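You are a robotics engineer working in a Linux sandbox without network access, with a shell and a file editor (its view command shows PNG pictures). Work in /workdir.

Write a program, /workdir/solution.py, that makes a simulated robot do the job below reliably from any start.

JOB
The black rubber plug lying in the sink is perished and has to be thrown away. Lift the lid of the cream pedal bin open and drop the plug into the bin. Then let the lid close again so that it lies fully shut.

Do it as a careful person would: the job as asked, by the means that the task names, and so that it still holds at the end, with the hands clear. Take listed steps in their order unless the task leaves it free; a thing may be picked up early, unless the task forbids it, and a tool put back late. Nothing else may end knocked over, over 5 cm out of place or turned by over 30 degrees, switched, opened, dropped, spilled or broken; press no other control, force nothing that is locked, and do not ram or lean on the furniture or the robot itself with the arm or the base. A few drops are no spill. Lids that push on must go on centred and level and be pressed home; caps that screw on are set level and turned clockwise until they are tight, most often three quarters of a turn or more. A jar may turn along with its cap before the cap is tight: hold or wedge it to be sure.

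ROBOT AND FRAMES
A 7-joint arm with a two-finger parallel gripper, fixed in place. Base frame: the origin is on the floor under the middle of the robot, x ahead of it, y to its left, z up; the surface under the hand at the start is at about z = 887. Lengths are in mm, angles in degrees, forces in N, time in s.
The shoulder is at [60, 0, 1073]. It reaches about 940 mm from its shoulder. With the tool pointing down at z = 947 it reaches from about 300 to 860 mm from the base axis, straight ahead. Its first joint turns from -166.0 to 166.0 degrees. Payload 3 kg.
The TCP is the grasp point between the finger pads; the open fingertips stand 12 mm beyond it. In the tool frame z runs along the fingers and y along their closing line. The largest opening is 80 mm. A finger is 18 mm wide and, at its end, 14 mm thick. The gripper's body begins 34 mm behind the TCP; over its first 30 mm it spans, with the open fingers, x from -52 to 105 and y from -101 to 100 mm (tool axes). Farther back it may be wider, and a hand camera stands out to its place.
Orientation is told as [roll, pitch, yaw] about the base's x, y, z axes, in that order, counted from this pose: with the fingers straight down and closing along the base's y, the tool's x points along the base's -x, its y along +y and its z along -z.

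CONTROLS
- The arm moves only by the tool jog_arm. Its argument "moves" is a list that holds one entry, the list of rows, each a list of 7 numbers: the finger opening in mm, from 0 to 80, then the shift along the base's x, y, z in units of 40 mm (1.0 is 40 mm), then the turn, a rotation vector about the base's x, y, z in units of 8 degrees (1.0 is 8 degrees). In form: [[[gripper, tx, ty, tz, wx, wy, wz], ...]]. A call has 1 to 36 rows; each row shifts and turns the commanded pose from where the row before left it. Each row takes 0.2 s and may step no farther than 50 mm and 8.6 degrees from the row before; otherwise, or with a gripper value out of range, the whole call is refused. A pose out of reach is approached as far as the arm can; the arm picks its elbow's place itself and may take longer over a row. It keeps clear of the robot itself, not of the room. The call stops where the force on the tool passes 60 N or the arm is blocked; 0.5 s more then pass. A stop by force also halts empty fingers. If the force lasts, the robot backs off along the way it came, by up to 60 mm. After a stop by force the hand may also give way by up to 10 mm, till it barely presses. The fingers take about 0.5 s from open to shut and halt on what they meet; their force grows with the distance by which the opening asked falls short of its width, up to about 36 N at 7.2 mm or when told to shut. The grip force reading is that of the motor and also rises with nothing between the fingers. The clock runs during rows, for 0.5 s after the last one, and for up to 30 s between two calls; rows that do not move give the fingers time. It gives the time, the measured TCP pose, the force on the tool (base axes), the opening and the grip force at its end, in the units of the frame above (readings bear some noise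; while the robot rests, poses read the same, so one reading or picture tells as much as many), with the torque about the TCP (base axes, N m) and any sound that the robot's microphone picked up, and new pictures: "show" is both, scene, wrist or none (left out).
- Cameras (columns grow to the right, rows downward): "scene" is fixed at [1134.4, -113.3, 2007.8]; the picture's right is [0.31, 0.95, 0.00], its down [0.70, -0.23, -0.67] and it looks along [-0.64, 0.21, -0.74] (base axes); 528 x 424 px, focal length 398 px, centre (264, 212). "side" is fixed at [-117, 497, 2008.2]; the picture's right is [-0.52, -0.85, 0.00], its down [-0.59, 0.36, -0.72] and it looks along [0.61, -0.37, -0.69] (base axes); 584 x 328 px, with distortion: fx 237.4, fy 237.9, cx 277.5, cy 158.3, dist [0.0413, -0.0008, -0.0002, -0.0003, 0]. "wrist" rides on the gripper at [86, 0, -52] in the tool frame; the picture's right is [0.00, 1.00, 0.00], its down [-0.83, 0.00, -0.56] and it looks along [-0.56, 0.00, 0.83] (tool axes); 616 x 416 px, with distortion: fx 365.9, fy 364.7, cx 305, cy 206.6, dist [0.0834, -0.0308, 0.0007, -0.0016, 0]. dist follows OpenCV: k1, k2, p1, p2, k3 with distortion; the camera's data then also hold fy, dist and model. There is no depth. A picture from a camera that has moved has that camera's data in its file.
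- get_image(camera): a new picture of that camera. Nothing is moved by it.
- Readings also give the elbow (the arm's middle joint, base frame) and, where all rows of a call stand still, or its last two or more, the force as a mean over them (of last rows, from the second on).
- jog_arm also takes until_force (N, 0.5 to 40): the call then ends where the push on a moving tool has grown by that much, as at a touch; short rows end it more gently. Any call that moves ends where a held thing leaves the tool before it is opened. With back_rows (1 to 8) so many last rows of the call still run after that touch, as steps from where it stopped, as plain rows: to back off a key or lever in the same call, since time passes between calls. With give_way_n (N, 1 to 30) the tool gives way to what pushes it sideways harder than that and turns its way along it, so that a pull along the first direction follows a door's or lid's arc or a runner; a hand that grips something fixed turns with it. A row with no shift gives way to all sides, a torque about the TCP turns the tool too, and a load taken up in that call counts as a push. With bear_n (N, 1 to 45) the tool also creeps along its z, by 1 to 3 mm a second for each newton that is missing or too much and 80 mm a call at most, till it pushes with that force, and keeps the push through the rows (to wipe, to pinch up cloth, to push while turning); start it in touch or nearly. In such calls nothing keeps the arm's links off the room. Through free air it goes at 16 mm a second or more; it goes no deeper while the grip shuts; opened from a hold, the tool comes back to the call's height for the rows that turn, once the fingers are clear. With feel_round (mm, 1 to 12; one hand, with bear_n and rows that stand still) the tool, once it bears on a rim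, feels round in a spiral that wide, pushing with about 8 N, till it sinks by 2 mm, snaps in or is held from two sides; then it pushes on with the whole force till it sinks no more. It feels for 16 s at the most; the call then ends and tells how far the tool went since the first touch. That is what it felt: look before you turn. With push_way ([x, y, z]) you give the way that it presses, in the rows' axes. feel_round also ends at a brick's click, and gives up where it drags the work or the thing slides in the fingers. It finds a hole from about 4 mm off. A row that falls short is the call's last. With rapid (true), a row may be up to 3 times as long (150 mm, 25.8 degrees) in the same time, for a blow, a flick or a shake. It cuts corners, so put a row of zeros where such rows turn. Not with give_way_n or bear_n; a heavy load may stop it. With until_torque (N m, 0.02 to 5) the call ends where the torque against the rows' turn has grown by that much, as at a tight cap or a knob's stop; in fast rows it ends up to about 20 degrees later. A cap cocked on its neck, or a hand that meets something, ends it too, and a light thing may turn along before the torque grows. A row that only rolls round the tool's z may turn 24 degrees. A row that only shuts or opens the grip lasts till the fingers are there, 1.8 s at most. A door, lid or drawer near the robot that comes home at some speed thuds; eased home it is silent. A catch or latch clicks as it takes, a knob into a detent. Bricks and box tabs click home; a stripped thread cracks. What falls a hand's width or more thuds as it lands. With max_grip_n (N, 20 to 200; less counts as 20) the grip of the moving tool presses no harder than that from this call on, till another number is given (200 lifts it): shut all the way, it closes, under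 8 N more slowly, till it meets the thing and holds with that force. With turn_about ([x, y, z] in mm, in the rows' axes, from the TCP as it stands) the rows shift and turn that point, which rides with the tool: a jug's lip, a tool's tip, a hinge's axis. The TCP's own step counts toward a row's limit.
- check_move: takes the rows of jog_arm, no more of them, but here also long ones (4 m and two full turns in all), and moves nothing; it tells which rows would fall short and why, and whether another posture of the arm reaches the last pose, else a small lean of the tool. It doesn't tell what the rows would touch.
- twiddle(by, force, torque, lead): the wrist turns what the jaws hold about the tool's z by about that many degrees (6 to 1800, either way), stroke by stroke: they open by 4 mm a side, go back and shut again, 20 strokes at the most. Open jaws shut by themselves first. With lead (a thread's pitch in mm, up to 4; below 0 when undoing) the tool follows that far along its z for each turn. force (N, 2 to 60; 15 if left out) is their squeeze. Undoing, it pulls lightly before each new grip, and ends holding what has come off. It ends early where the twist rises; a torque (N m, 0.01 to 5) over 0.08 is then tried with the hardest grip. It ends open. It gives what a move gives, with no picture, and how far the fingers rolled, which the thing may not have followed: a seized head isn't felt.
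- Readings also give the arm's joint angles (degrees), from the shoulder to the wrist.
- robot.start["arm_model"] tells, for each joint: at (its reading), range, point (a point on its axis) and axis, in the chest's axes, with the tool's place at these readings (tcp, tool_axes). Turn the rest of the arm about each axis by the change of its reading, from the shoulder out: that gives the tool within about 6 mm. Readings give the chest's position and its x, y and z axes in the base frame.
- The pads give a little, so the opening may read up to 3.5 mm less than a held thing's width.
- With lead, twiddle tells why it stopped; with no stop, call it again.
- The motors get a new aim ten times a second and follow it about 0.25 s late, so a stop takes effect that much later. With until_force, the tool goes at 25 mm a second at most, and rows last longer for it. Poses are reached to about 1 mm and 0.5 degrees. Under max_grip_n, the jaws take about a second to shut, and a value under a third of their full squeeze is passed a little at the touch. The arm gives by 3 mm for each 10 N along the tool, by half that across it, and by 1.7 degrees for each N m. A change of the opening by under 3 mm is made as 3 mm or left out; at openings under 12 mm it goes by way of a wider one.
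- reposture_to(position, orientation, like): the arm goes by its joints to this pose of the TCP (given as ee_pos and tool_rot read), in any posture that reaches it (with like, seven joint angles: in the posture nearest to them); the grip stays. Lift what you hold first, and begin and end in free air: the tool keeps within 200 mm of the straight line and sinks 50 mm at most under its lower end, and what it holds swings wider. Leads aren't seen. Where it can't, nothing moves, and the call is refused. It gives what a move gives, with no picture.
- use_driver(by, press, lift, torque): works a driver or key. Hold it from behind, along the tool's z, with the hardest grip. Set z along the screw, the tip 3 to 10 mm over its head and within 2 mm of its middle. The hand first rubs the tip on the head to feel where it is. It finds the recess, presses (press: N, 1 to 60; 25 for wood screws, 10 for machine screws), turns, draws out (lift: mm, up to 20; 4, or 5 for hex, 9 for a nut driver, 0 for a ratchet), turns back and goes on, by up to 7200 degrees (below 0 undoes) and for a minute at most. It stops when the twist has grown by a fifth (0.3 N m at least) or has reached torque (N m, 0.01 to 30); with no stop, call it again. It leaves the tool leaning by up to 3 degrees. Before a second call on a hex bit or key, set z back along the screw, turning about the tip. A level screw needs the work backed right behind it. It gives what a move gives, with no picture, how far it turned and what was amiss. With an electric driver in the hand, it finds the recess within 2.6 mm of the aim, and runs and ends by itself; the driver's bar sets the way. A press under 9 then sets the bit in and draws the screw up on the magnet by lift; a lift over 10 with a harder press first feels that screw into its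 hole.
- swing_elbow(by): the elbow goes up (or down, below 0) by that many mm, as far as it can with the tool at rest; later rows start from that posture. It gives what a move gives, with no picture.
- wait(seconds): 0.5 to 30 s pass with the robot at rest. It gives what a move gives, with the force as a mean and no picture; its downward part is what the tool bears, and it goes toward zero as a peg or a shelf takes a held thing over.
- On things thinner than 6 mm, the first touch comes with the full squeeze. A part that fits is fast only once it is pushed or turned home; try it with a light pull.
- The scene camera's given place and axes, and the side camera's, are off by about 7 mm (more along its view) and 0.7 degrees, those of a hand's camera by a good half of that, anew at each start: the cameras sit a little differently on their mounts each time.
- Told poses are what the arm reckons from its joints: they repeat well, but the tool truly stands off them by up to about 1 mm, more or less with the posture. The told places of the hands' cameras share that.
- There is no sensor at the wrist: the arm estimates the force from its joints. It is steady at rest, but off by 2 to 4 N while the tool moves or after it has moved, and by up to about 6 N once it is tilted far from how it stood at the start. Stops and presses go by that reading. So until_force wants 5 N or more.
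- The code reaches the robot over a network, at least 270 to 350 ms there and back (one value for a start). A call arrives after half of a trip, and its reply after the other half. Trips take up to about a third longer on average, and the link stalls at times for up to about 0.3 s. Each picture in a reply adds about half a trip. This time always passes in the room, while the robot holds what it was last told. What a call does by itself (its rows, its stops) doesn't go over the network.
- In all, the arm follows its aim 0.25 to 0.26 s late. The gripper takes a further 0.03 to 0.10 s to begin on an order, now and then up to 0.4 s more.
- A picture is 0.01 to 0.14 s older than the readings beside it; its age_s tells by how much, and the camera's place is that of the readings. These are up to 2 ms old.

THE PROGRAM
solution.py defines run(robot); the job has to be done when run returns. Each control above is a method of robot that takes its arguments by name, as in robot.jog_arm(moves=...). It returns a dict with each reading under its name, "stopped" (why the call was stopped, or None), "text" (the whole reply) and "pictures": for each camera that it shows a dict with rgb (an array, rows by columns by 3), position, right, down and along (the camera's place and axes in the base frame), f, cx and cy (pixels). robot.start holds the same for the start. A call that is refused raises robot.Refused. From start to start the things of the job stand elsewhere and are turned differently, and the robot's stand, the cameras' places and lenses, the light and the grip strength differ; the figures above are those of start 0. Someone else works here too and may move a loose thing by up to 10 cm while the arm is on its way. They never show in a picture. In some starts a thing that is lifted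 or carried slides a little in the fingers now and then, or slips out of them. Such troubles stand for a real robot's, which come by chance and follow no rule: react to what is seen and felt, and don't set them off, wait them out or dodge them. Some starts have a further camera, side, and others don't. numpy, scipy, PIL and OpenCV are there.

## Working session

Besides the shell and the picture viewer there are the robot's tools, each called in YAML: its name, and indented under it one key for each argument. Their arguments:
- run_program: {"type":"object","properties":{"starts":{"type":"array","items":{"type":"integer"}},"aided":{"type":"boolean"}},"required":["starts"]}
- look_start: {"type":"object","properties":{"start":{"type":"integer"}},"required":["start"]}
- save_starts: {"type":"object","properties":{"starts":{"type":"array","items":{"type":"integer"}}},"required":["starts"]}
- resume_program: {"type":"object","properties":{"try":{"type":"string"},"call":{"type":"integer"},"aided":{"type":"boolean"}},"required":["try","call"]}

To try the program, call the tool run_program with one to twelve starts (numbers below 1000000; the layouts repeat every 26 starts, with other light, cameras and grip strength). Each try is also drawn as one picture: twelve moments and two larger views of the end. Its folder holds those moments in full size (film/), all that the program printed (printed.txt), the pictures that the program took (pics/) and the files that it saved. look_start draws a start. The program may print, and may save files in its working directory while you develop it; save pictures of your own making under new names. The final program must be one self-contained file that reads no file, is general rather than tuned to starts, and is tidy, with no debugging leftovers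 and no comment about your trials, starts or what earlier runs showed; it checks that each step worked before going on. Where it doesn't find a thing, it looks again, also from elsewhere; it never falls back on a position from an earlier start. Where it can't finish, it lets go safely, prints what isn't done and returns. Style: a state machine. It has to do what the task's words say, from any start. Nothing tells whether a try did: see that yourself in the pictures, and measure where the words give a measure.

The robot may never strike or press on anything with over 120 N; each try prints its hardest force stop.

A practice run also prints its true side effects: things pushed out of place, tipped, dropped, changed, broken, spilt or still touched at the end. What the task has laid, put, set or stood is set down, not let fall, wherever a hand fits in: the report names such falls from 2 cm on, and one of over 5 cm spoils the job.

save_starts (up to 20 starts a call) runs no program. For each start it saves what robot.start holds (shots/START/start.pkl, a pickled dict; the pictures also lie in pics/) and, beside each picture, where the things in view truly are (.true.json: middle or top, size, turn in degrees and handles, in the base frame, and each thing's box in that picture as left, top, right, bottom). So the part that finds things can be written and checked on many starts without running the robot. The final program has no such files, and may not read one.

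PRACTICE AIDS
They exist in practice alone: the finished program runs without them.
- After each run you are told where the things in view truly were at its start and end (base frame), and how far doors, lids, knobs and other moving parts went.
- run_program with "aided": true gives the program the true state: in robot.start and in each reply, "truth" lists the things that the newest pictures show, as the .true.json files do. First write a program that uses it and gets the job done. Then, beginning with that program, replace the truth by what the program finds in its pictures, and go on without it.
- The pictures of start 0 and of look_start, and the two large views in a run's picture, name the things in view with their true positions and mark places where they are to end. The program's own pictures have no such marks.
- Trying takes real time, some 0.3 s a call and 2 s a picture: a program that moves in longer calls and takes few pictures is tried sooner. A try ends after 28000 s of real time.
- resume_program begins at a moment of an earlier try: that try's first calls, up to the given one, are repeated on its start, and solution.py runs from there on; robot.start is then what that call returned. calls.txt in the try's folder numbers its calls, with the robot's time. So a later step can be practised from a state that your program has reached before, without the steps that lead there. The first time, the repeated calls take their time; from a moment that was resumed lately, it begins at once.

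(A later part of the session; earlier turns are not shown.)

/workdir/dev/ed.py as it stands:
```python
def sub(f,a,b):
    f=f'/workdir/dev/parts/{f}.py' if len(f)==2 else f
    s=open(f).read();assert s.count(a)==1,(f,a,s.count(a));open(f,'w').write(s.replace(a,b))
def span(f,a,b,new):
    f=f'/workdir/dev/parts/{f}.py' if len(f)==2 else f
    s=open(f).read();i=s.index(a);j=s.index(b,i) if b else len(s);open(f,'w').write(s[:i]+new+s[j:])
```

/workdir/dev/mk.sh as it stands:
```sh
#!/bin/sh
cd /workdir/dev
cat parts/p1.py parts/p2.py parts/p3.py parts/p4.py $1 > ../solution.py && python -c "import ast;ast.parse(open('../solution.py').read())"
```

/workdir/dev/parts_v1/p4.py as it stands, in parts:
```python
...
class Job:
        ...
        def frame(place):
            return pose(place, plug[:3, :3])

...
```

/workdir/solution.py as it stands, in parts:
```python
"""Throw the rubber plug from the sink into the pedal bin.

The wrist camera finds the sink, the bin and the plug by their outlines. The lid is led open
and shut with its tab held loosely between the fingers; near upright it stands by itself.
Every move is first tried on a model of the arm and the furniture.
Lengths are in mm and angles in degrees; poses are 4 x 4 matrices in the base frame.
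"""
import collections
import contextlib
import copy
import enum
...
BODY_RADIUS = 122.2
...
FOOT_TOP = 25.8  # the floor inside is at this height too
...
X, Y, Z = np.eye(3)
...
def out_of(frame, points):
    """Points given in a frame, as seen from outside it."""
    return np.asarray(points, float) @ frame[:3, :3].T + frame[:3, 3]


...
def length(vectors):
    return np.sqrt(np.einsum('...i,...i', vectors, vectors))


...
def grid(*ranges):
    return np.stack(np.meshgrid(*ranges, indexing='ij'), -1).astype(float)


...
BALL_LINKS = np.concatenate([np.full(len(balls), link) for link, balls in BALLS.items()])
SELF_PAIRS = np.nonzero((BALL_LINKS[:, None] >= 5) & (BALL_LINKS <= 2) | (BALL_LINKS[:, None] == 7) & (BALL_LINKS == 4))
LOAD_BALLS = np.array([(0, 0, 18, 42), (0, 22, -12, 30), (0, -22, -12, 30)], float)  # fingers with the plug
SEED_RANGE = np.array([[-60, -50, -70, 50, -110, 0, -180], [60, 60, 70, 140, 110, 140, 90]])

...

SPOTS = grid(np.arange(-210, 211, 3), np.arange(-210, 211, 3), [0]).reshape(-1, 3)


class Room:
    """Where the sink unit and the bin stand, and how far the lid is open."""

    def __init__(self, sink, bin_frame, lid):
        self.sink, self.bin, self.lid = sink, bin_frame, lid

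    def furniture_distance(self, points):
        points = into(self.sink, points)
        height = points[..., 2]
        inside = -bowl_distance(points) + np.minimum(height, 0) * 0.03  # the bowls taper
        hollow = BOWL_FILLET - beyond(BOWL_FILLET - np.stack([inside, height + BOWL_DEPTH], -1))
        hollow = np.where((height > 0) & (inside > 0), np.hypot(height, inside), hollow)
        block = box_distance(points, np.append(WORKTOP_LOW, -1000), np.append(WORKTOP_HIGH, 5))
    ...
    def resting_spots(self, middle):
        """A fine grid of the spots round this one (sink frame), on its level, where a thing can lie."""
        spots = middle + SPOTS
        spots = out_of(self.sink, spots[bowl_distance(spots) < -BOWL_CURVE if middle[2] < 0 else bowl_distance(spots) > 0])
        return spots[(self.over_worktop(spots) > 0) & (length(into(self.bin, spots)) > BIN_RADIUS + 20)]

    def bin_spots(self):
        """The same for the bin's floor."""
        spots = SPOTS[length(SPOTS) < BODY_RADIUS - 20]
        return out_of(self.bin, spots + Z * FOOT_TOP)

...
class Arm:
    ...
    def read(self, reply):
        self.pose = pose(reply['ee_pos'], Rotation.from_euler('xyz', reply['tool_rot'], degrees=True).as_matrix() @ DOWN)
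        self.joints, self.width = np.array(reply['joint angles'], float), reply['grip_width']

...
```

```bash
cd /workdir/dev && python - <<'E'
from ed import *
span('p1','"""Throw','import collections','''"""Throw the rubber plug from the sink into the pedal bin.

The wrist camera finds the sink, the bin and the plug by their outlines. The lid is led open
and shut with its tab held loosely between the fingers; near upright it stands by itself,
while the plug is fetched by its knob. Moves are first tried on a model of the arm and the
furniture, and each step is checked by looking. Job, at the end of the file, is the state machine.

Lengths are in mm and angles in degrees; poses are 4 x 4 matrices in the base frame.
"""
''')
sub('p3',"SPOTS = grid(np.arange(-210, 211, 3), np.arange(-210, 211, 3), [0]).reshape(-1, 3)\n\n\n","")
sub('p3','''how far the lid is open."""
''','''how far the lid is open."""

    SPOTS = grid(np.arange(-210, 211, 3), np.arange(-210, 211, 3), [0]).reshape(-1, 3)
''')
sub('p3',"middle + SPOTS","middle + self.SPOTS")
sub('p3',"""        spots = SPOTS[length(SPOTS) < BODY_RADIUS - 20]
        return out_of(self.bin, spots + Z * FOOT_TOP)""","""        return out_of(self.bin, self.SPOTS[length(self.SPOTS) < BODY_RADIUS - 20] + Z * FOOT_TOP)""")
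sub('p1',"SELF_PAIRS = np.nonzero((BALL_LINKS[:, None] >= 5) & (BALL_LINKS <= 2) | (BALL","SELF_PAIRS = np.nonzero((BALL_LINKS[:, None] >= 5) & (BALL_LINKS <= 2)\n                        | (BALL_LINKS[:, None] == 7) & (BALL_LINKS == 4))\n#X(BALL")
span('p1',"#X(BALL","LOAD_BALLS","")
for p in ('p1','p2','p3','p4'):
    s=open(f'parts/{p}.py').read().strip('\n');open(f'parts/{p}.py','w').write(s+('\n' if p=='p4' else '\n\n\n'))
E
./mk.sh; cd ..; awk 'length>120{print FILENAME":"NR": "$0}' solution.py; python -m pyflakes solution.py; python - <<'E'
import re,ast
s=open('/workdir/solution.py').read();t=ast.parse(s)
N={n.name for n in ast.walk(t) if isinstance(n,(ast.FunctionDef,ast.ClassDef))}|set(re.findall(r'\b[A-Z_]{3,}\b',s))
print([n for n in N if len(re.findall(r'\b'+n+r'\b',s))<2])
E
sed -n '/^# -* the arm$/,$p' solution.py
```

```text
solution.py:319:         return np.where(climbs < 0, crossings, 0).max(1, initial=0) < np.where(climbs < 0, 1, crossings).min(1, initial=1)
solution.py:490:     return sum(evidence(p, moved(frame, bin_outline(parts, into(frame, p.camera(mount)[:3, 3]), angle)), mount, 2.5, shifts)
solution.py:725:         spots = out_of(self.sink, spots[bowl_distance(spots) < -BOWL_CURVE if middle[2] < 0 else bowl_distance(spots) > 0])
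solution.py:966:         self.pose = pose(reply['ee_pos'], Rotation.from_euler('xyz', reply['tool_rot'], degrees=True).as_matrix() @ DOWN)
['INTER_LINEAR', 'BORDER_REPLICATE']
# ---------------------------------------------------------------------------- the arm

class Arm:
    """The robot's controls and its newest readings. A move that is stopped raises Snag."""

    ROWS = 36

    def __init__(self, robot):
        self.robot, self.opening = robot, FULL_OPENING
        self.read(robot.start)

    def read(self, reply):
        self.pose = pose(reply['ee_pos'], Rotation.from_euler('xyz', reply['tool_rot'], degrees=True).as_matrix() @ DOWN)
        self.joints, self.width = np.array(reply['joint angles'], float), reply['grip_width']

    def call(self, control, **arguments):
        reply = control(**arguments)
        self.read(reply)
        if reply['stopped']:
            raise Snag(f"the arm stopped: {reply['stopped']}")

    @property
    def loaded(self):
        return self.opening == 0 and self.width > 1

    def picture(self):
        return Picture(self.robot.get_image(camera='wrist')['pictures']['wrist'], self.width, self.loaded)

    def grip(self, opening):
        self.opening = float(opening)
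        self.call(self.robot.jog_arm, moves=[[[self.opening, 0, 0, 0, 0, 0, 0]] * 3], show='none')

    def follow(self, poses, step=40.0, **options):
        """Move the tool straight from pose to pose, by the given step a row at most."""
        way = [self.pose]
        for goal in poses:
            start = way[-1]
            shift, spin = pose_gap(start, goal)
            shares = np.linspace(0, 1, int(max(length(shift) / step, length(spin) / 7)) + 2)[1:]
            way += list(pose(start[:3, 3] + shares[:, None] * shift, turn(spin, shares) @ start[:3, :3]))
        for first in range(1, len(way), self.ROWS):
            part = np.array([self.pose, *way[first:first + self.ROWS]])
            shift, spin = pose_gap(part[:-1], part[1:])
            rows = np.column_stack([np.full(len(shift), self.opening), shift / 40, spin / 8])
            self.call(self.robot.jog_arm, moves=[rows.tolist()], show='none', **options)
            shift, spin = pose_gap(self.pose, part[-1])
            if length(shift) > 6 or length(spin) > 3:
                raise Snag('the arm fell short')

    def feel_along(self, poses):
        """Follow the poses slowly, as far as the first touch."""
        with contextlib.suppress(Snag):
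            self.follow(poses, 25, until_force=10)

    def back_along(self, poses):
        """From wherever the tool has got to in a stroke, back to its start."""
        for _ in range(3):
            nearest = length(poses[:, :3, 3] - self.pose[:3, 3]).argmin()
            with contextlib.suppress(Snag):
                return self.follow(poses[max(nearest - 1, 0)::-1], 20)
        raise Snag('the way back is blocked')

    def repose(self, joints):
        """A short straight move of the joints."""
        goal = tool_pose(joints)
        try:
            self.call(self.robot.reposture_to, position=goal[:3, 3].tolist(), like=joints.tolist(),
                      orientation=Rotation.from_matrix(goal[:3, :3] @ DOWN).as_euler('xyz', degrees=True).tolist())
        except self.robot.Refused:
            self.follow(tool_pose(np.linspace(self.joints, joints, 7)[1:]))


# ---------------------------------------------------------------------------- the job

class State(enum.Enum):
    SURVEY = enum.auto()
    CHECK_BIN = enum.auto()
    OPEN_LID = enum.auto()
    FIND_PLUG = enum.auto()
    PICK_PLUG = enum.auto()
    DROP_PLUG = enum.auto()
    LOOK_IN_BIN = enum.auto()
    LEAVE_PLUG = enum.auto()
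    SHUT_LID = enum.auto()
    WITHDRAW = enum.auto()
    END = enum.auto()


def overview_pose(bearings):
    """High up and near the robot, above anything on the worktop, with the camera looking outward."""
    return pose(SHOULDER, turn(Z, bearings)) @ pose([270, 0, 427], turn(Y, 3) @ DOWN)


class Job:
    """The state machine. Each state is a method that gives the next state, or raises Snag."""

    def __init__(self, robot):
        self.arm, self.random = Arm(robot), np.random.default_rng(0)
        self.visits = collections.Counter()
        self.sight = self.room = self.planner = self.home = self.plug = self.pick = None
        self.binned = self.abandoned = self.shut = self.at_work = False

    def run(self):
        states = {  # what a state does, where a snag leads, how often it may be visited, and where it leads then
            State.SURVEY: (self.survey, State.SURVEY, 3, State.END),
            State.CHECK_BIN: (self.check_bin, State.CHECK_BIN, 30, State.WITHDRAW),
            State.OPEN_LID: (self.open_lid, State.CHECK_BIN, 6, State.LEAVE_PLUG),
            State.FIND_PLUG: (self.find_plug, State.LOOK_IN_BIN, 12, State.LEAVE_PLUG),
            State.PICK_PLUG: (self.pick_plug, State.FIND_PLUG, 12, State.LEAVE_PLUG),
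            State.DROP_PLUG: (self.drop_plug, State.CHECK_BIN, 8, State.LEAVE_PLUG),
            State.LOOK_IN_BIN: (self.look_in_bin, State.FIND_PLUG, 5, State.LEAVE_PLUG),
            State.LEAVE_PLUG: (self.leave_plug, State.LEAVE_PLUG, 3, State.WITHDRAW),
            State.SHUT_LID: (self.shut_lid, State.CHECK_BIN, 6, State.WITHDRAW),
            State.WITHDRAW: (self.withdraw, State.WITHDRAW, 3, State.END),
        }
        state = State.SURVEY
        while state is not State.END:
            action, after_snag, limit, after_limit = states[state]
            self.visits[state] += 1
            try:
                state = action() if self.visits[state] <= limit else after_limit
            except (Snag, self.arm.robot.Refused) as snag:
                print(f'{state.name}: {snag}')
                state = after_snag
        self.report()

    def report(self):
        undone = [what for done, what in ((self.binned, 'the plug has not been seen in the bin'),
                                          (self.shut, 'the lid has not been seen to lie shut'),
                                          (not self.at_work, 'the arm has not been withdrawn')) if not done]
        print(f"Not done: {'; '.join(undone)}." if undone else 'Done: the plug lies in the bin and the lid is shut.')

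    # ------------------------------------------------------------------------ states

    def survey(self):
        """Look over the sink unit from above, wider each time."""
        arm, visit, pictures = self.arm, self.visits[State.SURVEY], [self.arm.picture()]
        here = bearing(arm.pose[:3, 3] - SHOULDER)
        if visit == 1:
            arm.follow([pose(Z * 40) @ arm.pose, overview_pose(here)])
        for stop in np.linspace(1, -1, 3 + visit) * np.copysign(45 + 12 * visit, here):
            arm.follow(overview_pose(np.linspace(here, stop, int(abs(stop - here) / 6.5) + 2)[1:]))
            pictures.append(arm.picture())
            here = stop
        self.sight, self.home = Sight(pictures), arm.joints
        frame, lid = self.sight.find_bin(pictures, None, 0)
        self.room = Room(self.sight.sink, frame, lid)
        self.planner, self.at_work = Planner(self.room, self.random), True
        return State.CHECK_BIN

    def check_bin(self):
        """Measure the bin and its lid from two sides, and choose what comes next."""
        room = self.room
        middle = bearing(room.bin[:3, 0] * 0.6 + unit((SHOULDER - room.bin[:3, 3]) * [1, 1, 0]))
        nearer = np.copysign(35, heading(middle + 90) @ (self.arm.pose[:3, 3] - room.bin[:3, 3]))
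        target = out_of(room.bin, Z * (BIN_HEIGHT - 40 + 1.4 * room.lid))
        pictures = [self.look(target, [middle + side + self.random.uniform(-10, 10), 38, 420], [18, 14, 60])
                    for side in (nearer, -nearer)]
        room.bin, room.lid = self.sight.find_bin(pictures, room.bin, room.lid)
        room.sink, self.shut = self.sight.sink, room.lid < LID_SHUT
        if self.binned or self.abandoned:
            return State.WITHDRAW if self.shut else State.SHUT_LID
        if room.lid < LID_OPEN - 12:
            return State.OPEN_LID
        if self.arm.loaded:
            return State.DROP_PLUG
        return State.FIND_PLUG if self.pick is None else State.LOOK_IN_BIN

    def open_lid(self):
        self.empty_hand()
        self.lead_lid(LID_OPEN)
        return State.CHECK_BIN

    def find_plug(self):
        """Look in the bowl, and then wherever the plug may have fallen."""
        if self.arm.loaded:
            return State.DROP_PLUG
        best = 0
        for place in np.array(PLUG_PLACES, float):
            with contextlib.suppress(Snag):  # some places may be out of reach
                picture = self.look(out_of(self.room.sink, place), [self.random.uniform(0, 360), 84, 480], [90, 8, 60])
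                score, plug = self.sight.find_plug(picture, self.room.resting_spots(place))
                if score > best:
                    best, self.plug = score, plug
            if best > PLUG_SURE:
                break
        if best < PLUG_LIKELY:
            raise Snag('no plug is seen')
        return State.PICK_PLUG

    def pick_plug(self):
        """Go down to the plug in stages, looking at it after each, and lift it."""
        arm, pictures = self.arm, []
        stroke = self.planner.pick_stroke(arm.joints, self.plug)

        def aim():
            pictures.append(arm.picture())
            plug, share = self.sight.follow_plug(pictures, self.plug)
            if share > 0.45:
                grasp = stroke.poses[-1, :3, 3]
                stroke.poses = pose(out_of(plug, into(self.plug, grasp)) - grasp) @ stroke.poses
                self.plug = plug
            return share

        arm.grip(46 if self.plug[2, 2] > 0 else FULL_OPENING)
        self.travel(stroke.joints)
        try:
            arm.follow(stroke.poses[1:5], 25)
            aim()
            arm.follow(stroke.poses[5:-1], 25)
            if aim() < 0.15:
                raise Snag("the plug isn't where it was seen")
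            arm.feel_along(stroke.poses[-2:])
            aim()
            gap = pose_gap(arm.pose, stroke.poses[-1])[0]
            if length(gap[:2]) > 5 or abs(gap[2]) > 9:
                return State.PICK_PLUG  # it isn't between the fingers: plan anew for how it is seen to lie
            arm.grip(0)
            self.pick = stroke
        finally:
            arm.back_along(stroke.poses)
        if not arm.loaded:
            raise Snag('the fingers came up empty')
        return State.DROP_PLUG

    def drop_plug(self):
        arm = self.arm
        stroke = self.planner.drop_stroke(arm.joints)
        self.travel(stroke.joints)
        self.confirm(DRUM_PARTS)
        try:
            arm.follow(stroke.poses[1:], 20)
            if not arm.loaded:
                raise Snag('the plug has slipped out of the fingers')
            arm.grip(FULL_OPENING)
        finally:
            arm.back_along(stroke.poses)
        return State.LOOK_IN_BIN

    def look_in_bin(self):
        """See that the plug lies on the bin's floor."""
        room = self.room
        for _ in range(2):
            wanted = [bearing(room.bin[:3, 0]) + self.random.uniform(-90, 90), 87, 480]
            picture = self.look(out_of(room.bin, Z * FOOT_TOP), wanted, [90, 4, 50])
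            if self.sight.find_plug(picture, room.bin_spots())[0] > PLUG_DIM:
                self.binned = True
                return State.CHECK_BIN
        raise Snag('no plug is seen in the bin')

    def leave_plug(self):
        """Give up on the plug, so that only the lid is left to shut."""
        self.empty_hand()
        self.abandoned = True
        return State.CHECK_BIN

    def shut_lid(self):
        self.lead_lid(0)
        return State.CHECK_BIN

    def withdraw(self):
        self.empty_hand()
        self.travel(self.home)
        self.at_work = False
        return State.END

    # ------------------------------------------------------------------------ their parts

    def tool_balls(self):
        return LOAD_BALLS if self.arm.loaded else finger_balls(self.arm.opening)

    def travel(self, goal):
        arm = self.arm
        for posture in self.planner.route(arm.joints, goal, self.tool_balls(), arm.loaded):
            for joints in np.linspace(arm.joints, posture, int(abs(posture - arm.joints).max() / 35) + 2)[1:]:
                arm.repose(joints)

    def look(self, target, wanted, leeway):
        self.travel(self.planner.view(self.arm.joints, target, wanted, leeway, self.tool_balls()).joints)
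        return self.arm.picture()

    def confirm(self, parts):
        """Make sure from close by that these parts of the bin are still where they were seen."""
        room = self.room
        _, share = self.sight.follow_up([self.arm.picture()], room.bin, lambda eye: bin_outline(parts, eye, room.lid),
                                        [2, 2, 1, 0, 0])
        if share < 0.3:
            raise Snag("the bin or its lid isn't where it was seen")

    def lead_lid(self, end):
        """Take the tab between the open fingers and lead the lid to this angle, slowly at the last."""
        arm = self.arm
        stroke = self.planner.lid_stroke(arm.joints, self.room.lid, end)
        arm.grip(stroke.choice[0])
        self.travel(stroke.joints)
        self.confirm([DOME_PART, TAB_PART])
        self.shut = False
        try:
            arm.follow(stroke.poses[:2], 10, until_force=12)
            arm.follow(stroke.poses[2:-3], 15)
            arm.follow(stroke.poses[-3:-2], 2)
        except Snag:
            arm.back_along(stroke.poses[:-2])
            raise
        self.room.lid = end
        arm.follow(stroke.poses[-2:-1], 2)
        arm.follow(stroke.poses[-1:], 10)

    def empty_hand(self):
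        """If the plug is held, set it down where it was picked up."""
        arm = self.arm
        if arm.loaded:
            self.travel(self.pick.joints)
            try:
                arm.follow(self.pick.poses[1:-1], 20)
                arm.feel_along(self.pick.poses[-1:])
                arm.grip(min(arm.width + 30, FULL_OPENING))
            finally:
                arm.back_along(self.pick.poses)


def run(robot):
    Job(robot).run()
python3.13: No module named pyflakes
```

```bash
cd /workdir && cat dev/mk.sh && wc -l dev/parts/*.py solution.py && cat dev/ed.py && awk 'length>120 {print FILENAME": "FNR": "$0}' dev/parts/p*.py
```

```text
#!/bin/sh
cd /workdir/dev
cat parts/p1.py parts/p2.py parts/p3.py parts/p4.py $1 > ../solution.py && python -c "import ast;ast.parse(open('../solution.py').read())"
   205 dev/parts/p1.py
   416 dev/parts/p2.py
   332 dev/parts/p3.py
   323 dev/parts/p4.py
  1276 solution.py
  2552 total
def sub(f,a,b):
    f=f'/workdir/dev/parts/{f}.py' if len(f)==2 else f
    s=open(f).read();assert s.count(a)==1,(f,a,s.count(a));open(f,'w').write(s.replace(a,b))
def span(f,a,b,new):
    f=f'/workdir/dev/parts/{f}.py' if len(f)==2 else f
    s=open(f).read();i=s.index(a);j=s.index(b,i) if b else len(s);open(f,'w').write(s[:i]+new+s[j:])
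dev/parts/p2.py: 114:         return np.where(climbs < 0, crossings, 0).max(1, initial=0) < np.where(climbs < 0, 1, crossings).min(1, initial=1)
dev/parts/p2.py: 285:     return sum(evidence(p, moved(frame, bin_outline(parts, into(frame, p.camera(mount)[:3, 3]), angle)), mount, 2.5, shifts)
dev/parts/p3.py: 104:         spots = out_of(self.sink, spots[bowl_distance(spots) < -BOWL_CURVE if middle[2] < 0 else bowl_distance(spots) > 0])
dev/parts/p4.py: 13:         self.pose = pose(reply['ee_pos'], Rotation.from_euler('xyz', reply['tool_rot'], degrees=True).as_matrix() @ DOWN)
```

```bash
cd /workdir && cat dev/parts/p1.py dev/parts/p2.py
```

```text
"""Throw the rubber plug from the sink into the pedal bin.

The wrist camera finds the sink, the bin and the plug by their outlines. The lid is led open
and shut with its tab held loosely between the fingers; near upright it stands by itself,
while the plug is fetched by its knob. Moves are first tried on a model of the arm and the
furniture, and each step is checked by looking. Job, at the end of the file, is the state machine.

Lengths are in mm and angles in degrees; poses are 4 x 4 matrices in the base frame.
"""
import collections
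import contextlib
import copy
import enum

import cv2
import numpy as np
from scipy.optimize import least_squares
from scipy.sparse.csgraph import dijkstra
from scipy.spatial import ConvexHull
from scipy.spatial.transform import Rotation

# Sink frame: origin in the middle of the bowl next to the draining board, at worktop height,
# x toward the wall, y toward the second bowl.
WORKTOP_Z = 887.0  # nominal height, where the search begins
BOWL_HALF = np.array([223.5, 199.0])
BOWL_CORNER = 64.0
BOWL_FILLET = 40.0
BOWL_CURVE = 34.0  # the floor is level up to this far from the rim
BOWL_DEPTH = 240.0
BOWL_PITCH = 430.0
WORKTOP_LOW = np.array([-307.0, -672.0])
WORKTOP_HIGH = np.array([318.0, 720.0])
FIXED_BOXES = np.array([
    [[368, -2000, -1000], [900, 2000, 2000]],  # wall
    [[345, -2000, -1000], [900, -700, 2000]],  # door frame
    [[318, -672, -1000], [400, 720, 70]],  # upstand
    [[300, 95, 80], [400, 295, 720]],  # pipes and mixer body
    [[130, 40, 695], [400, 360, 1500]],  # water heater
    [[318, -610, 515], [400, -515, 630]],  # extractor switch
    [[60, 480, 630], [400, 2000, 1200]],  # shelves
    [[-280, 720, -1000], [400, 2000, 480]],  # cabinet
], float)
TAP_RODS = [((311, 194, 60), (311, 194, 190), 35), ((311, 194, 65), (120, 125, 62), 28),
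            ((311, 194, 190), (265, 270, 220), 18)]
PLUG_PLACES = [(0, 0, -BOWL_DEPTH), (0, 0, -BOWL_DEPTH),  # where to look for the plug, in this order
               *[(x, y, 0) for x in (-150, 150) for y in (-130, -470)], (0, BOWL_PITCH, -BOWL_DEPTH)]

# Bin frame: origin in the middle of its foot, x toward the tab. Boxes are (low, high) corners;
# profiles are (radius, height) pairs.
BIN_RADIUS = 124.5
BODY_RADIUS = 122.2
BIN_HEIGHT = 346.0
FOOT_TOP = 25.8  # the floor inside is at this height too
COLLAR_RADIUS = 123.6
COLLAR_FOOT = 337.9
LID_FOOT = 349.0
LID_PROFILE = np.array([(1, 391), (58, 386), (106, 373.5), (BIN_RADIUS, 358), (BIN_RADIUS + 0.2, LID_FOOT)])
HINGE = np.array([-125.0, 0.0, 349.0])
TAB = np.array([[116.0, -35.5, 351.7], [144.4, 35.5, 356.3]])
HINGE_BLOCK = np.array([[-125.0, -35.0, 313.0], [-117.5, 35.0, 359.0]])
PEDAL = np.array([[123.5, -47.5, 36.0], [175.0, 47.5, 41.5]])
LID_OPEN = 85.0  # the lid is left standing at this angle
LID_SHUT = 0.8  # it counts as shut below this one

# Plug frame: origin in the middle of its disc's edge, z toward the knob.
PLUG_RADIUS = 33.0
DISC_PROFILE = [(PLUG_RADIUS + 0.3, -2), (PLUG_RADIUS - 0.3, 2), (12, 6)]
KNOB_PROFILE = [(9.5, 18), (9.5, 24), (7, 26)]
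KNOB_GRIP = 20.0
PLUG_HEIGHT = 3.0  # of the origin, when the knob is up
PLUG_TILTS = (24, 134)  # up the bowl's curve, or overturned on its knob and its edge
PLUG_DIM = 0.45  # scores of a sighting: enough inside the dark bin,
PLUG_LIKELY = 0.55  # enough to go for it,
PLUG_SURE = 0.75  # and enough to look no further

X, Y, Z = np.eye(3)
DOWN = np.diag([-1.0, 1.0, -1.0])  # the tool's axes at zero roll, pitch and yaw


class Snag(Exception):
    """A step didn't work out."""


# ---------------------------------------------------------------------------- geometry

def turn(axis, degrees):
    """Rotation matrices about an axis, for one angle or an array of them."""
    vectors = np.radians(np.asarray(degrees, float))[..., None] * axis
    return Rotation.from_rotvec(vectors.reshape(-1, 3)).as_matrix().reshape(vectors.shape + (3,))


def pose(position=(0, 0, 0), axes=np.eye(3)):
    position = np.asarray(position, float)
    result = np.zeros(np.broadcast_shapes(position.shape[:-1], axes.shape[:-2]) + (4, 4))
    result[..., :3, :3], result[..., :3, 3], result[..., 3, 3] = axes, position, 1
    return result


def upright(x, y, z, yaw):
    return pose([x, y, z], turn(Z, yaw))


def out_of(frame, points):
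    """Points given in a frame, as seen from outside it."""
    return np.asarray(points, float) @ frame[:3, :3].T + frame[:3, 3]


def carried(frames, points):
    """The same n points out of each of many frames: shape (..., n, 3)."""
    return points @ np.swapaxes(frames[..., :3, :3], -1, -2) + frames[..., None, :3, 3]


def into(frame, points):
    return (np.asarray(points, float) - frame[:3, 3]) @ frame[:3, :3]


def length(vectors):
    return np.sqrt(np.einsum('...i,...i', vectors, vectors))


def unit(vectors):
    return vectors / np.maximum(length(vectors), 1e-9)[..., None]


def heading(degrees):
    angle = np.radians(np.asarray(degrees, float))
    return np.stack([np.cos(angle), np.sin(angle), np.zeros_like(angle)], -1)


def bearing(vector):
    return np.degrees(np.arctan2(vector[..., 1], vector[..., 0]))


def grid(*ranges):
    return np.stack(np.meshgrid(*ranges, indexing='ij'), -1).astype(float)


def lid_swing(angle):
    """What opening the lid by this angle does to a point of it, in the bin frame."""
    return pose(HINGE, turn(Y, -np.asarray(angle, float))) @ pose(-HINGE)


def beyond(excess):
    """Signed distance from a shape, from how far a point lies past it along each axis."""
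    return length(np.maximum(excess, 0)) + np.minimum(excess.max(-1), 0)


def box_distance(points, low, high):
    return beyond(np.maximum(low - points, points - high))


def drum_distance(points, radius, foot, top):
    height = points[..., 2]
    return beyond(np.stack([length(points[..., :2]) - radius,
                            np.maximum(foot - height, height - top)], -1))


def rod_distance(points, start, end, radius):
    offset, along = points - start, np.subtract(end, start)
    share = np.clip(offset @ along / (along @ along), 0, 1)
    return length(offset - share[..., None] * along) - radius


def bowl_distance(points):
    """Level distance from the nearer bowl's rim (sink frame), below zero inside it."""
    across = np.minimum(abs(points[..., 1]), abs(points[..., 1] - BOWL_PITCH))
    return beyond(np.stack([abs(points[..., 0]), across], -1) - BOWL_HALF + BOWL_CORNER) - BOWL_CORNER


# ---------------------------------------------------------------------------- the robot's build

SHOULDER = np.array([60.0, 0.0, 1073.0])
JOINT_SIGN = np.array([1, 1, 1, -1, 1, -1, 1])
JOINT_ZERO = np.array([0, 0, 0, 0, 0, 180, 45])
JOINT_RANGE = np.array([[-164, -99, -164, 27, -164, -33, -209], [164, 99, 164, 174, 164, 179, 119]])
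LINKS = [pose(X * offset, turn(X, twist)) @ pose(Z * rise) for offset, twist, rise in
         [(0, 0, 0), (0, -90, 0), (0, 90, 316), (82.5, 90, 0), (-82.5, -90, 384), (0, 90, 0), (88, 90, 0)]]
LINKS.append(pose(Z * 207, turn(Z, 135)))
CAMERA = pose([86, 0, -51.3], turn(Y, -34.3) @ turn(Z, 90))  # in the tool frame
PAD_THICK = 9.5
PAD_TIP = 9.0
FULL_OPENING = 80.0
COLUMN = ((60, 0, 0), (60, 0, 1073), 125)
MAST = [((-157, 175, 700), (-150, 175, 1550), 30), ((-126, 130, 1550), (-126, 226, 1550), 85)]

# Balls (x, y, z, radius) that wrap the links, by link; the last set wraps the hand and camera.
BALLS = {
    1: np.array([(0, -120, 0, 60), (0, -170, 0, 60)]),
    2: np.array([(0, 0, -100, 60), (20, 20, -55, 58), (80, 60, 0, 58), (80, 20, 0, 58)]),
    3: np.array([(0, 0, 20, 58), (0, 0, 60, 58), (-60, 50, 20, 60), (-82, 95, 0, 60)]),
    4: np.array([(0, 0, -230, 60), (0, 45, -180, 52), (0, 80, -130, 36), (0, 90, -75, 36),
                 (0, 78, 0, 56), (0, 40, 0, 56)]),
    5: np.array([(0, 0, 5, 54), (88, 38, 0, 52), (88, -12, 0, 52)]),
    6: np.array([(0, 0, 75, 50), (45, 45, 82, 34)]),
    7: np.array([(0, y, z, radius) for y in (-78, -40, 0, 40, 78) for z, radius in ((-54, 27), (-82, 31))]
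                + [(88, 0, -62, 27), (55, 0, -82, 24), (-37, 0, -62, 28)]),
}
BALL_RADII = np.concatenate([balls[:, 3] for balls in BALLS.values()])
BALL_LINKS = np.concatenate([np.full(len(balls), link) for link, balls in BALLS.items()])
SELF_PAIRS = np.nonzero((BALL_LINKS[:, None] >= 5) & (BALL_LINKS <= 2)
                        | (BALL_LINKS[:, None] == 7) & (BALL_LINKS == 4))
LOAD_BALLS = np.array([(0, 0, 18, 42), (0, 22, -12, 30), (0, -22, -12, 30)], float)  # fingers with the plug
SEED_RANGE = np.array([[-60, -50, -70, 50, -110, 0, -180], [60, 60, 70, 140, 110, 140, 90]])


# ---------------------------------------------------------------------------- pictures

class Picture:
    """A wrist picture. A mount is the camera's error of place and tilt, in its own axes."""

    def __init__(self, data, opening, loaded=False):
        self.opening, self.loaded, self.fingers_masked = opening, loaded, True
        self.frame = pose(data['position'], np.array([data['right'], data['down'], data['along']]).T)
        self.focal = np.array([data['f'], data.get('fy', data['f'])])
        self.centre = np.array([data['cx'], data['cy']])
        self.dist = np.array(data.get('dist', np.zeros(5)), float)
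        rgb = np.asarray(data['rgb'], np.float32)
        self.size = np.array(rgb.shape[1::-1])
        self.grey = cv2.GaussianBlur(rgb[..., :2].mean(2), (0, 0), 0.7) + 12

    def with_fingers(self):
        twin = copy.copy(self)
        twin.fingers_masked = False
        return twin

    def camera(self, mount):
        return self.frame @ pose(mount[:3], turn(mount[3:], 1))

    def through_lens(self, local):
        depth = np.maximum(local[..., 2], 1)
        x, y = local[..., 0] / depth, local[..., 1] / depth
        k1, k2, p1, p2, k3 = self.dist
        r2 = np.minimum(x * x + y * y, 2)
        scale = 1 + r2 * (k1 + r2 * (k2 + r2 * k3)) + 2 * np.clip(p1 * y + p2 * x, -0.1, 0.1)
        return np.stack([x * scale + p2 * r2, y * scale + p1 * r2], -1) * self.focal + self.centre

    def project(self, points, mount):
        return self.through_lens(into(self.camera(mount), points))

    def shows(self, pixels):
        """Which pixels lie in the picture, clear of the fingers and of what they hold."""
        inside = ((pixels > 3) & (pixels < self.size - 4)).all(-1)
        x, y = np.moveaxis((pixels - self.centre) / self.focal, -1, 0)
        half = self.opening / 2
        fingers = (y > 0.24) & (abs(x) > (half - 11) / 98) & (abs(x) < (half + 20) / 88 + 1.6 * (y - 0.24))
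        return inside & ~(fingers & self.fingers_masked) & ~(self.loaded & (y > 0.05) & (abs(x) < 0.36))

    def sample(self, pixels):
        flat = np.clip(pixels, -9, 9999).astype(np.float32).reshape(-1, 2)
        rows = np.resize(flat, (len(flat) // 1024 + 1, 1024, 2))
        values = cv2.remap(self.grey, rows, None, cv2.INTER_LINEAR, borderMode=cv2.BORDER_REPLICATE)
        return values.ravel()[:len(flat)].reshape(pixels.shape[:-1])

    def contrast(self, dark, bright, scale=0.5):
        """From -1 to 1: how much darker the first pixels are than the second; 0 if unseen."""
        ratio = np.log(self.sample(bright) / self.sample(dark))
        return np.tanh(ratio / scale) * (self.shows(dark) & self.shows(bright))

    def find_edges(self, pixels, normals, signed, reach):
        """The best step in brightness near each pixel along its normal, and if it is a clear one."""
        offsets = np.arange(-reach - 1.5, reach + 1.6, 0.5)
        profile = self.sample(pixels[:, None] + offsets[:, None] * normals[:, None])
        slope = profile[:, 4:] - profile[:, :-4]
        weight = np.where(slope > 0, 1, 0.5 * ~signed[:, None])
        slope = abs(slope)
        offsets, strength = offsets[2:-2], slope / profile[:, 2:-2]
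        peak = (slope[:, 1:-1] >= slope[:, :-2]) & (slope[:, 1:-1] > slope[:, 2:])
        merit = peak * (weight * np.tanh(strength / 0.6) * np.exp(-0.7 * (offsets / reach) ** 2))[:, 1:-1]
        rows, best = np.arange(len(pixels)), merit.argmax(1) + 1
        before, at, after = (slope[rows, best + k] for k in (-1, 0, 1))
        shift = offsets[best] + 0.25 * (after - before) / np.maximum(2 * at - before - after, 1e-6)
        clear = (merit.max(1) > 0.03) & (at > 5)
        return pixels + np.where(clear, shift, 0)[:, None] * normals, clear


# An outline has one row for each point: its place, the edge's direction, a direction toward
# the brighter side, and 1 if that side is known to be brighter.

def outline(points, along, brighter, signed=True):
    return np.concatenate([*np.broadcast_arrays(points, along, brighter),
                           np.full((len(points), 1), float(signed))], 1)


def line(start, end, count, brighter, signed=True):
    return outline(np.linspace(start, end, count), unit(np.subtract(end, start)), brighter, signed)


def moved(frame, edges):
    axes = frame[:3, :3].T
    return np.hstack([out_of(frame, edges[:, :3]), edges[:, 3:6] @ axes, edges[:, 6:9] @ axes, edges[:, 9:]])


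class Solid:
    """A convex part of a thing, black or bright. Its silhouette has a point every so many degrees of view."""

    def __init__(self, corners, black, on_lid=False, spacing=0.6):
        hull = ConvexHull(corners)
        self.corners, self.faces = corners[hull.vertices], np.unique(hull.equations.round(4), axis=0)
        self.black, self.on_lid, self.spacing = black, on_lid, np.radians(spacing)

    def silhouette(self, eye):
        normal = self.faces[(self.faces @ np.append(eye, 1)).argmax(), :3]
        rays = self.corners - eye
        flat = np.delete(rays / np.maximum(-rays @ normal, 1)[:, None], abs(normal).argmax(), 1)
        order = cv2.convexHull(np.ascontiguousarray(flat, np.float32), returnPoints=False).ravel()
        ring = self.corners[np.append(order, order[0])]
        swept = np.append(0, length(np.diff(unit(ring - eye), axis=0)).cumsum())
        places = np.interp(np.arange(self.spacing / 2, swept[-1], self.spacing), swept, np.arange(len(ring)))
        sides = np.diff(ring, axis=0)[places.astype(int)]
        points = ring[places.astype(int)] + sides * (places % 1)[:, None]
        across = unit(np.cross(sides, points - eye))
        outward = across * np.sign((across * (points - self.corners.mean(0))).sum(1, keepdims=True))
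        return outline(points, unit(sides), outward if self.black else -outward, self.black)

    def hides(self, points, eye):
        heights = points @ self.faces[:, :3].T + self.faces[:, 3] + 0.3
        climbs = (eye - points) @ self.faces[:, :3].T
        crossings = -heights / np.where(climbs == 0, 1e-9, climbs)
        return np.where(climbs < 0, crossings, 0).max(1, initial=0) < np.where(climbs < 0, 1, crossings).min(1, initial=1)


def lathed(*profile):
    return np.vstack([heading(np.arange(0, 360, 7.5)) * radius + Z * height for radius, height in profile])


def rounded(box, radius):
    """The corners of a box whose upright edges are rounded."""
    out = heading(np.arange(15, 360, 30))
    ring = np.where(out > 0, box[1] - radius, box[0] + radius) + out * radius / np.cos(np.radians(15))
< truncated lines 330-334 >
...athed((COLLAR_RADIUS, COLLAR_FOOT), (COLLAR_RADIUS, BIN_HEIGHT)), True, spacing=1.0)]
DOME_PART = Solid(lathed(*LID_PROFILE), False, on_lid=True, spacing=1.0)
TAB_PART = Solid(rounded(TAB, 4), True, on_lid=True, spacing=0.3)
FITTINGS = [Solid(rounded(HINGE_BLOCK, 2), True), Solid(rounded(PEDAL, 6), True)]
BIN_PARTS = [*DRUM_PARTS, *FITTINGS, DOME_PART, TAB_PART]
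DISC_PART = Solid(lathed(*DISC_PROFILE), True)
KNOB_PART = Solid(lathed(*KNOB_PROFILE), False, spacing=1.0)


def bin_outline(parts, eye, angle):
    """What the eye sees of these parts' silhouettes with the lid at this angle (bin frame)."""
    frames = {False: np.eye(4), True: lid_swing(angle)}
    edges = np.vstack([moved(frames[part.on_lid], part.silhouette(into(frames[part.on_lid], eye))) for part in parts])
    for part in BIN_PARTS:
        edges = edges[~part.hides(into(frames[part.on_lid], edges[:, :3]), into(frames[part.on_lid], eye))]
    return edges


def plug_outline(eye):
    disc, knob = DISC_PART.silhouette(eye), KNOB_PART.silhouette(eye)
    return np.vstack([disc[~KNOB_PART.hides(disc[:, :3], eye)], knob[~DISC_PART.hides(knob[:, :3], eye)]])


def rim_outline():
    """The rims of the two bowls (sink frame)."""
    edges, inner = [], np.append(BOWL_HALF - BOWL_CORNER, 0)
    for quarter in range(0, 360, 90):
        first, second = (np.sign(heading(quarter + k)) * inner for k in (-45, 45))
        out, bend = heading(quarter), heading(quarter + np.array([22.5, 45, 67.5]))
        edges.append(line(first + out * BOWL_CORNER, second + out * BOWL_CORNER, 11, out))
        edges.append(outline(second + bend * BOWL_CORNER, np.cross(Z, bend), bend))
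    edges = np.vstack(edges)
    return np.vstack([edges, moved(pose(Y * BOWL_PITCH), edges)])


def pad_outline(opening):
    """The edges of the black finger pads, in the frame of the wrist camera as it should sit."""
    edges, inner = [], opening / 2
    for side in (-1, 1):
        back = side * (inner + PAD_THICK)
        edges += [line([8.8, back, -6], [8.8, back, 6], 12, side * Y),
                  line([8.8, side * (inner + 2), PAD_TIP], [8.8, side * (inner + 7), PAD_TIP], 6, Z, False),
                  line([8.8, back + side, PAD_TIP], [8.8, back + 3 * side, PAD_TIP], 4, Z, False)]
    return moved(np.linalg.inv(CAMERA), np.vstack(edges))


def drawn(picture, edges, mount):
    """Pixels of an outline (base frame), with normals toward the brighter side."""
    points = edges[..., :3]
    pixels, ahead, bright = picture.project([points, points + edges[..., 3:6], points + edges[..., 6:9]], mount)
    normals = unit((ahead - pixels)[..., ::-1] * [1, -1])
    return pixels, normals * np.where((normals * (bright - pixels)).sum(-1, keepdims=True) < 0, -1, 1)


def evidence(picture, edges, mount, leeway, shifts=np.zeros(3)):
    """How well an outline (base frame) fits the picture within the leeway, for each of the shifts given to it."""
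    points = edges[:, :3] + shifts[..., None, :]
    gaps = np.maximum(leeway * picture.focal[0] / length(edges[:, :3] - picture.frame[:3, 3]), 2.5)
    normals = drawn(picture, edges, mount)[1] * gaps[:, None]
    pixels = picture.project(points, mount)
    contrast = picture.contrast(pixels - normals, pixels + normals)
    contrast = np.where(edges[:, 9] > 0, contrast, np.maximum(contrast, np.minimum(-contrast, 0.7 + contrast)))
    return ((contrast - 0.15) * picture.shows(pixels)).sum(-1)


class Match:
    """Points of an outline, paired with the edges that a picture shows near them."""

    def __init__(self, picture, edges, frame, mount, reach):
        pixels, normals = drawn(picture, moved(frame, edges), mount)
        seen = picture.shows(pixels)
        found, clear = picture.find_edges(pixels, normals, edges[:, 9] > 0, reach)
        keep = seen & clear
        self.picture, self.expected = picture, seen.sum()
        self.points, self.pixels, self.normals = edges[keep, :3], found[keep], normals[keep]

    def errors(self, frame, mount):
        return ((self.picture.project(out_of(frame, self.points), mount) - self.pixels) * self.normals).sum(1)


def fit(things, start, spread, mount_of, reaches):
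    """Adjust parameters until outlines lie on the pictures' edges.

    A thing is (picture, frame_of(parameters), outline_of(eye)); spread tells how far each
    parameter is expected from its start. Gives the parameters and, for each thing, the number
    of its points that lie on an edge and the number that should be in view.
    """
    start, spread = np.asarray(start, float), np.asarray(spread, float)
    change = np.zeros(len(start))

    def match(values, reach):
        mount = mount_of(values)
        return [Match(picture, outline_of(into(frame_of(values), picture.camera(mount)[:3, 3])),
                      frame_of(values), mount, reach) for picture, frame_of, outline_of in things]

    def errors(matches, values):
        return [m.errors(thing[1](values), mount_of(values)) for m, thing in zip(matches, things)]

    def misfit(trial, matches, scale):
        error = np.concatenate(errors(matches, start + trial * spread)) / scale
        return np.append(np.sign(error) * np.sqrt(np.log1p(error ** 2)) * min(scale, 1), trial)

    for reach in reaches:
        matches = match(start + change * spread, reach)
        change = least_squares(misfit, change, args=(matches, reach / 4), max_nfev=12, ftol=1e-4).x
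    values = start + change * spread
    matches = match(values, 3)
    return values, np.array([[(abs(e) < 1.5).sum(), m.expected] for m, e in zip(matches, errors(matches, values))])


def share_seen(counts):
    seen, expected = counts.sum(0)
    return seen / max(expected, 20)


# ---------------------------------------------------------------------------- searches

def search_mount(pictures):
    """The camera's error of place, from where it shows the finger pads."""
    shifts = grid(np.arange(-9, 9.1, 0.5), np.arange(-9, 9.1, 0.5), np.arange(-17, 17.1, 1)).reshape(-1, 3)
    score = sum(evidence(p.with_fingers(), moved(p.frame, pad_outline(p.opening)), np.zeros(6), 0,
                         -shifts @ p.frame[:3, :3].T) for p in pictures)
    return np.append(shifts[score.argmax()], np.zeros(3))


def search_sink(pictures, mount):
    """Rough x, y, z and yaw of the sink, by laying the bowls' rims on a plan view."""
    cell, rim = 8.0, rim_outline()
    ground = grid(np.arange(-900, 1700, cell), np.arange(-1700, 1700, cell), [WORKTOP_Z])[:, :, 0]
    slopes, views = np.zeros(ground.shape[:2] + (2,), np.float32), np.zeros(ground.shape[:2], np.float32)
    for picture in pictures:
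        pixels = picture.project(ground, mount)
        seen = cv2.erode(picture.shows(pixels).astype(np.uint8), np.ones((5, 5)))
        plan = cv2.GaussianBlur(np.log(picture.sample(pixels)), (0, 0), 1.2)
        slope = np.stack(np.gradient(plan), -1)
        slopes += slope * (seen / (length(slope) + 0.05))[..., None]
        views += seen
    slopes /= np.maximum(views, 1)[..., None]
    border = int(length(rim[:, :3]).max() / cell) + 2
    places = ground[border:-border, border:-border]
    rows, columns = places.shape[:2]
    best = (-np.inf, None)
    for yaw in np.arange(-120, 120, 2.0):
        score = np.zeros((rows, columns), np.float32)
        for edge in moved(upright(0, 0, 0, yaw), rim).astype(np.float32):
            i, j = np.rint(edge[:2] / cell).astype(int) + border
            window = slopes[i:i + rows, j:j + columns]
            score += window[..., 0] * edge[6] + window[..., 1] * edge[7]
        score[places @ heading(yaw) < -WORKTOP_LOW[0]] = -np.inf  # the robot stands in front
        if score.max() > best[0]:
            best = (score.max(), np.append(places.reshape(-1, 3)[score.argmax()], yaw))
    return best[1]


def support(pictures, mount, frame, parts, angle, shifts=np.zeros(3)):
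    """How well these parts of a bin that stands at the frame fit the pictures."""
    return sum(evidence(p, moved(frame, bin_outline(parts, into(frame, p.camera(mount)[:3, 3]), angle)), mount, 2.5, shifts)
               for p in pictures)


def search_bin(pictures, mount, sink, angle):
    """Rough frame of a bin that stands on the draining board with its lid at about this angle."""
    tiles = out_of(sink, grid(np.arange(-240, 241, 40), np.arange(-620, -219, 40), [0]).reshape(-1, 3))
    shifts = grid(np.arange(-18, 19, 4), np.arange(-18, 19, 4), [0]).reshape(-1, 3) @ sink[:3, :3].T
    parts = DRUM_PARTS + [DOME_PART] * (angle < 10)
    scores = np.array([support(pictures, mount, pose(tile), parts, 0, shifts) for tile in tiles])
    place = (tiles[:, None] + shifts).reshape(-1, 3)[scores.argmax()]
    place = fit([(p, pose, lambda eye: bin_outline(parts, eye, 0)) for p in pictures], place, [5, 5, 0.5],
                lambda _: mount, (6,))[0]
    parts = [part for part in BIN_PARTS if part not in parts]
    return max((upright(*place, yaw) for yaw in range(0, 360, 2)),
               key=lambda frame: support(pictures, mount, frame, parts, angle))


def search_lid(pictures, mount, frame, angles):
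    """The one of these angles that fits the lid best."""
    return max(angles, key=lambda angle: support(pictures, mount, frame, BIN_PARTS, angle))


class Sight:
    """Finds things in wrist pictures, once an overview has shown it the sink and how the camera sits."""

    SPREAD = [3, 3, 4, 0.3, 0.3, 0.3, 20, 20, 15, 3]  # of the mount and of the sink's x, y, z and yaw

    def __init__(self, overview):
        rim = rim_outline()
        self.landmarks = [(p, lambda values: upright(*values[6:10]), lambda _: rim) for p in overview]
        self.landmarks += self.pads(overview)
        mount = search_mount(overview)
        self.values, counts = fit(self.landmarks, [*mount, *search_sink(overview, mount)], self.SPREAD,
                                  lambda values: values[:6], (12, 6, 3))
        if share_seen(counts[:len(overview)]) < 0.35:
            raise Snag('no sink is seen')

    @property
    def mount(self):
        return self.values[:6]

    @property
    def sink(self):
        return upright(*self.values[6:])

    @staticmethod
    def pads(pictures):
        return [(p.with_fingers(), lambda _, p=p: p.frame, lambda _, p=p: pad_outline(p.opening))
                for p in pictures if not p.loaded]

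    def fit_bin(self, pictures, frame, lid):
        """The share of the bin's outline that is seen near this frame and lid angle, and the best values."""
        def bin_frame(values):
            return upright(values[10], values[11], values[8] + values[12], values[13])

        def lid_frame(values):
            return bin_frame(values) @ lid_swing(values[14] - lid)

        things = ([(p, bin_frame, lambda eye: bin_outline(DRUM_PARTS + FITTINGS, eye, lid)) for p in pictures]
                  + [(p, lid_frame, lambda eye: bin_outline([DOME_PART, TAB_PART], eye, lid)) for p in pictures])
        values, counts = fit(things + self.landmarks + self.pads(pictures),
                             [*self.values, *frame[:2, 3], 0, bearing(frame[:3, 0]), lid],
                             self.SPREAD + [6, 6, 0.5, 3, 3], lambda values: values[:6], (8, 4, 3))
        share = min(share_seen(part) for part in np.split(counts[:len(things)], 2))
        return share, values[:10], bin_frame(values), values[14]

    def find_bin(self, pictures, last_frame, last_lid):
        """The bin's frame and its lid's angle; the place where it was last seen is tried first."""
        def frames():
            if last_frame is not None:
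                yield last_frame
            for lid in sorted((0, LID_OPEN), key=lambda angle: abs(angle - last_lid)):
                yield search_bin(pictures, self.mount, self.sink, lid)

        for frame in frames():
            fits = [self.fit_bin(pictures, frame, search_lid(pictures, self.mount, frame, angles))
                    for angles in (range(0, 40), range(40, 96))]
            share, values, frame, lid = max(fits, key=lambda found: found[0])
            if share > 0.5:
                self.values = values
                return frame, lid
        raise Snag('no bin is seen standing by the sink')

    def follow_up(self, pictures, frame, outline_of, spread):
        """A thing's frame, shifted and tilted to fit the pictures, and the share of its outline that the last shows."""
        def adjusted(change):
            return frame @ pose(change[:3], turn(X, change[3]) @ turn(Y, change[4]))

        change, counts = fit([(p, adjusted, outline_of) for p in pictures], np.zeros(5), spread,
                             lambda _: self.mount, (16, 10, 6, 3))
        return adjusted(change), share_seen(counts[-1:])

    def in_the_open(self, points):
        """Which points aren't hidden by the curve where a bowl's floor rises to its wall."""
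        points = into(self.sink, points)
        return (points[..., 2] > 10 - BOWL_DEPTH) | (bowl_distance(points) < -BOWL_CURVE)

    def plug_scores(self, picture, centres, axes):
        """Up to 1: how much like the plug a disc at each centre looks, dark all round and with a shiny knob."""
        out, centres = heading(np.arange(0, 360, 15)) @ axes.T, centres[:, None]
        inner, outer = (picture.project(centres + out * (PLUG_RADIUS + gap), self.mount) for gap in (-3, 3))
        contrast = picture.contrast(inner, outer, 0.2)
        if axes[2, 2] < 0:
            return contrast.mean(1) - 0.5 * contrast.std(1)
        contrast = np.ma.array(contrast, mask=~self.in_the_open(centres + out * PLUG_RADIUS))
        knob = out * np.resize([8, 8, 3], len(out))[:, None] + axes[:, 2] * KNOB_PROFILE[-1][1]
        shine = np.quantile(picture.contrast(inner, picture.project(centres + knob, self.mount)), 0.75, axis=1)
        return np.minimum((contrast.mean(1) - 0.5 * contrast.std(1)).filled(0), shine + 0.2)

    def find_plug(self, picture, spots):
        """The score and the frame of what looks most like the plug on these spots of a level surface."""
        def sighting(tilt, yaws):
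            centres = spots + Z * (PLUG_HEIGHT + PLUG_RADIUS * np.sin(np.radians(tilt)))
            lies = turn(Z, yaws) @ turn(Y, tilt)
            scores = np.array([self.plug_scores(picture, centres, axes) for axes in lies])
            lie, spot = np.unravel_index(scores.argmax(), scores.shape)
            frame, share = self.follow_plug([picture], pose(centres[spot], lies[lie]))
            return scores.max() + share - tilt / 600, scores.max(), frame

        found = [sighting(0, [0])]
        if found[0][1] < PLUG_SURE:
            found += [sighting(tilt, np.arange(0, 360, 20)) for tilt in PLUG_TILTS]
        return max(found, key=lambda candidate: candidate[0])[1:]

    def follow_plug(self, pictures, frame):
        def outline_of(eye):
            edges = plug_outline(eye)
            return edges[self.in_the_open(out_of(frame, edges[:, :3]))]
        return self.follow_up(pictures, frame, outline_of, [3, 3, 2, 2, 2])
```

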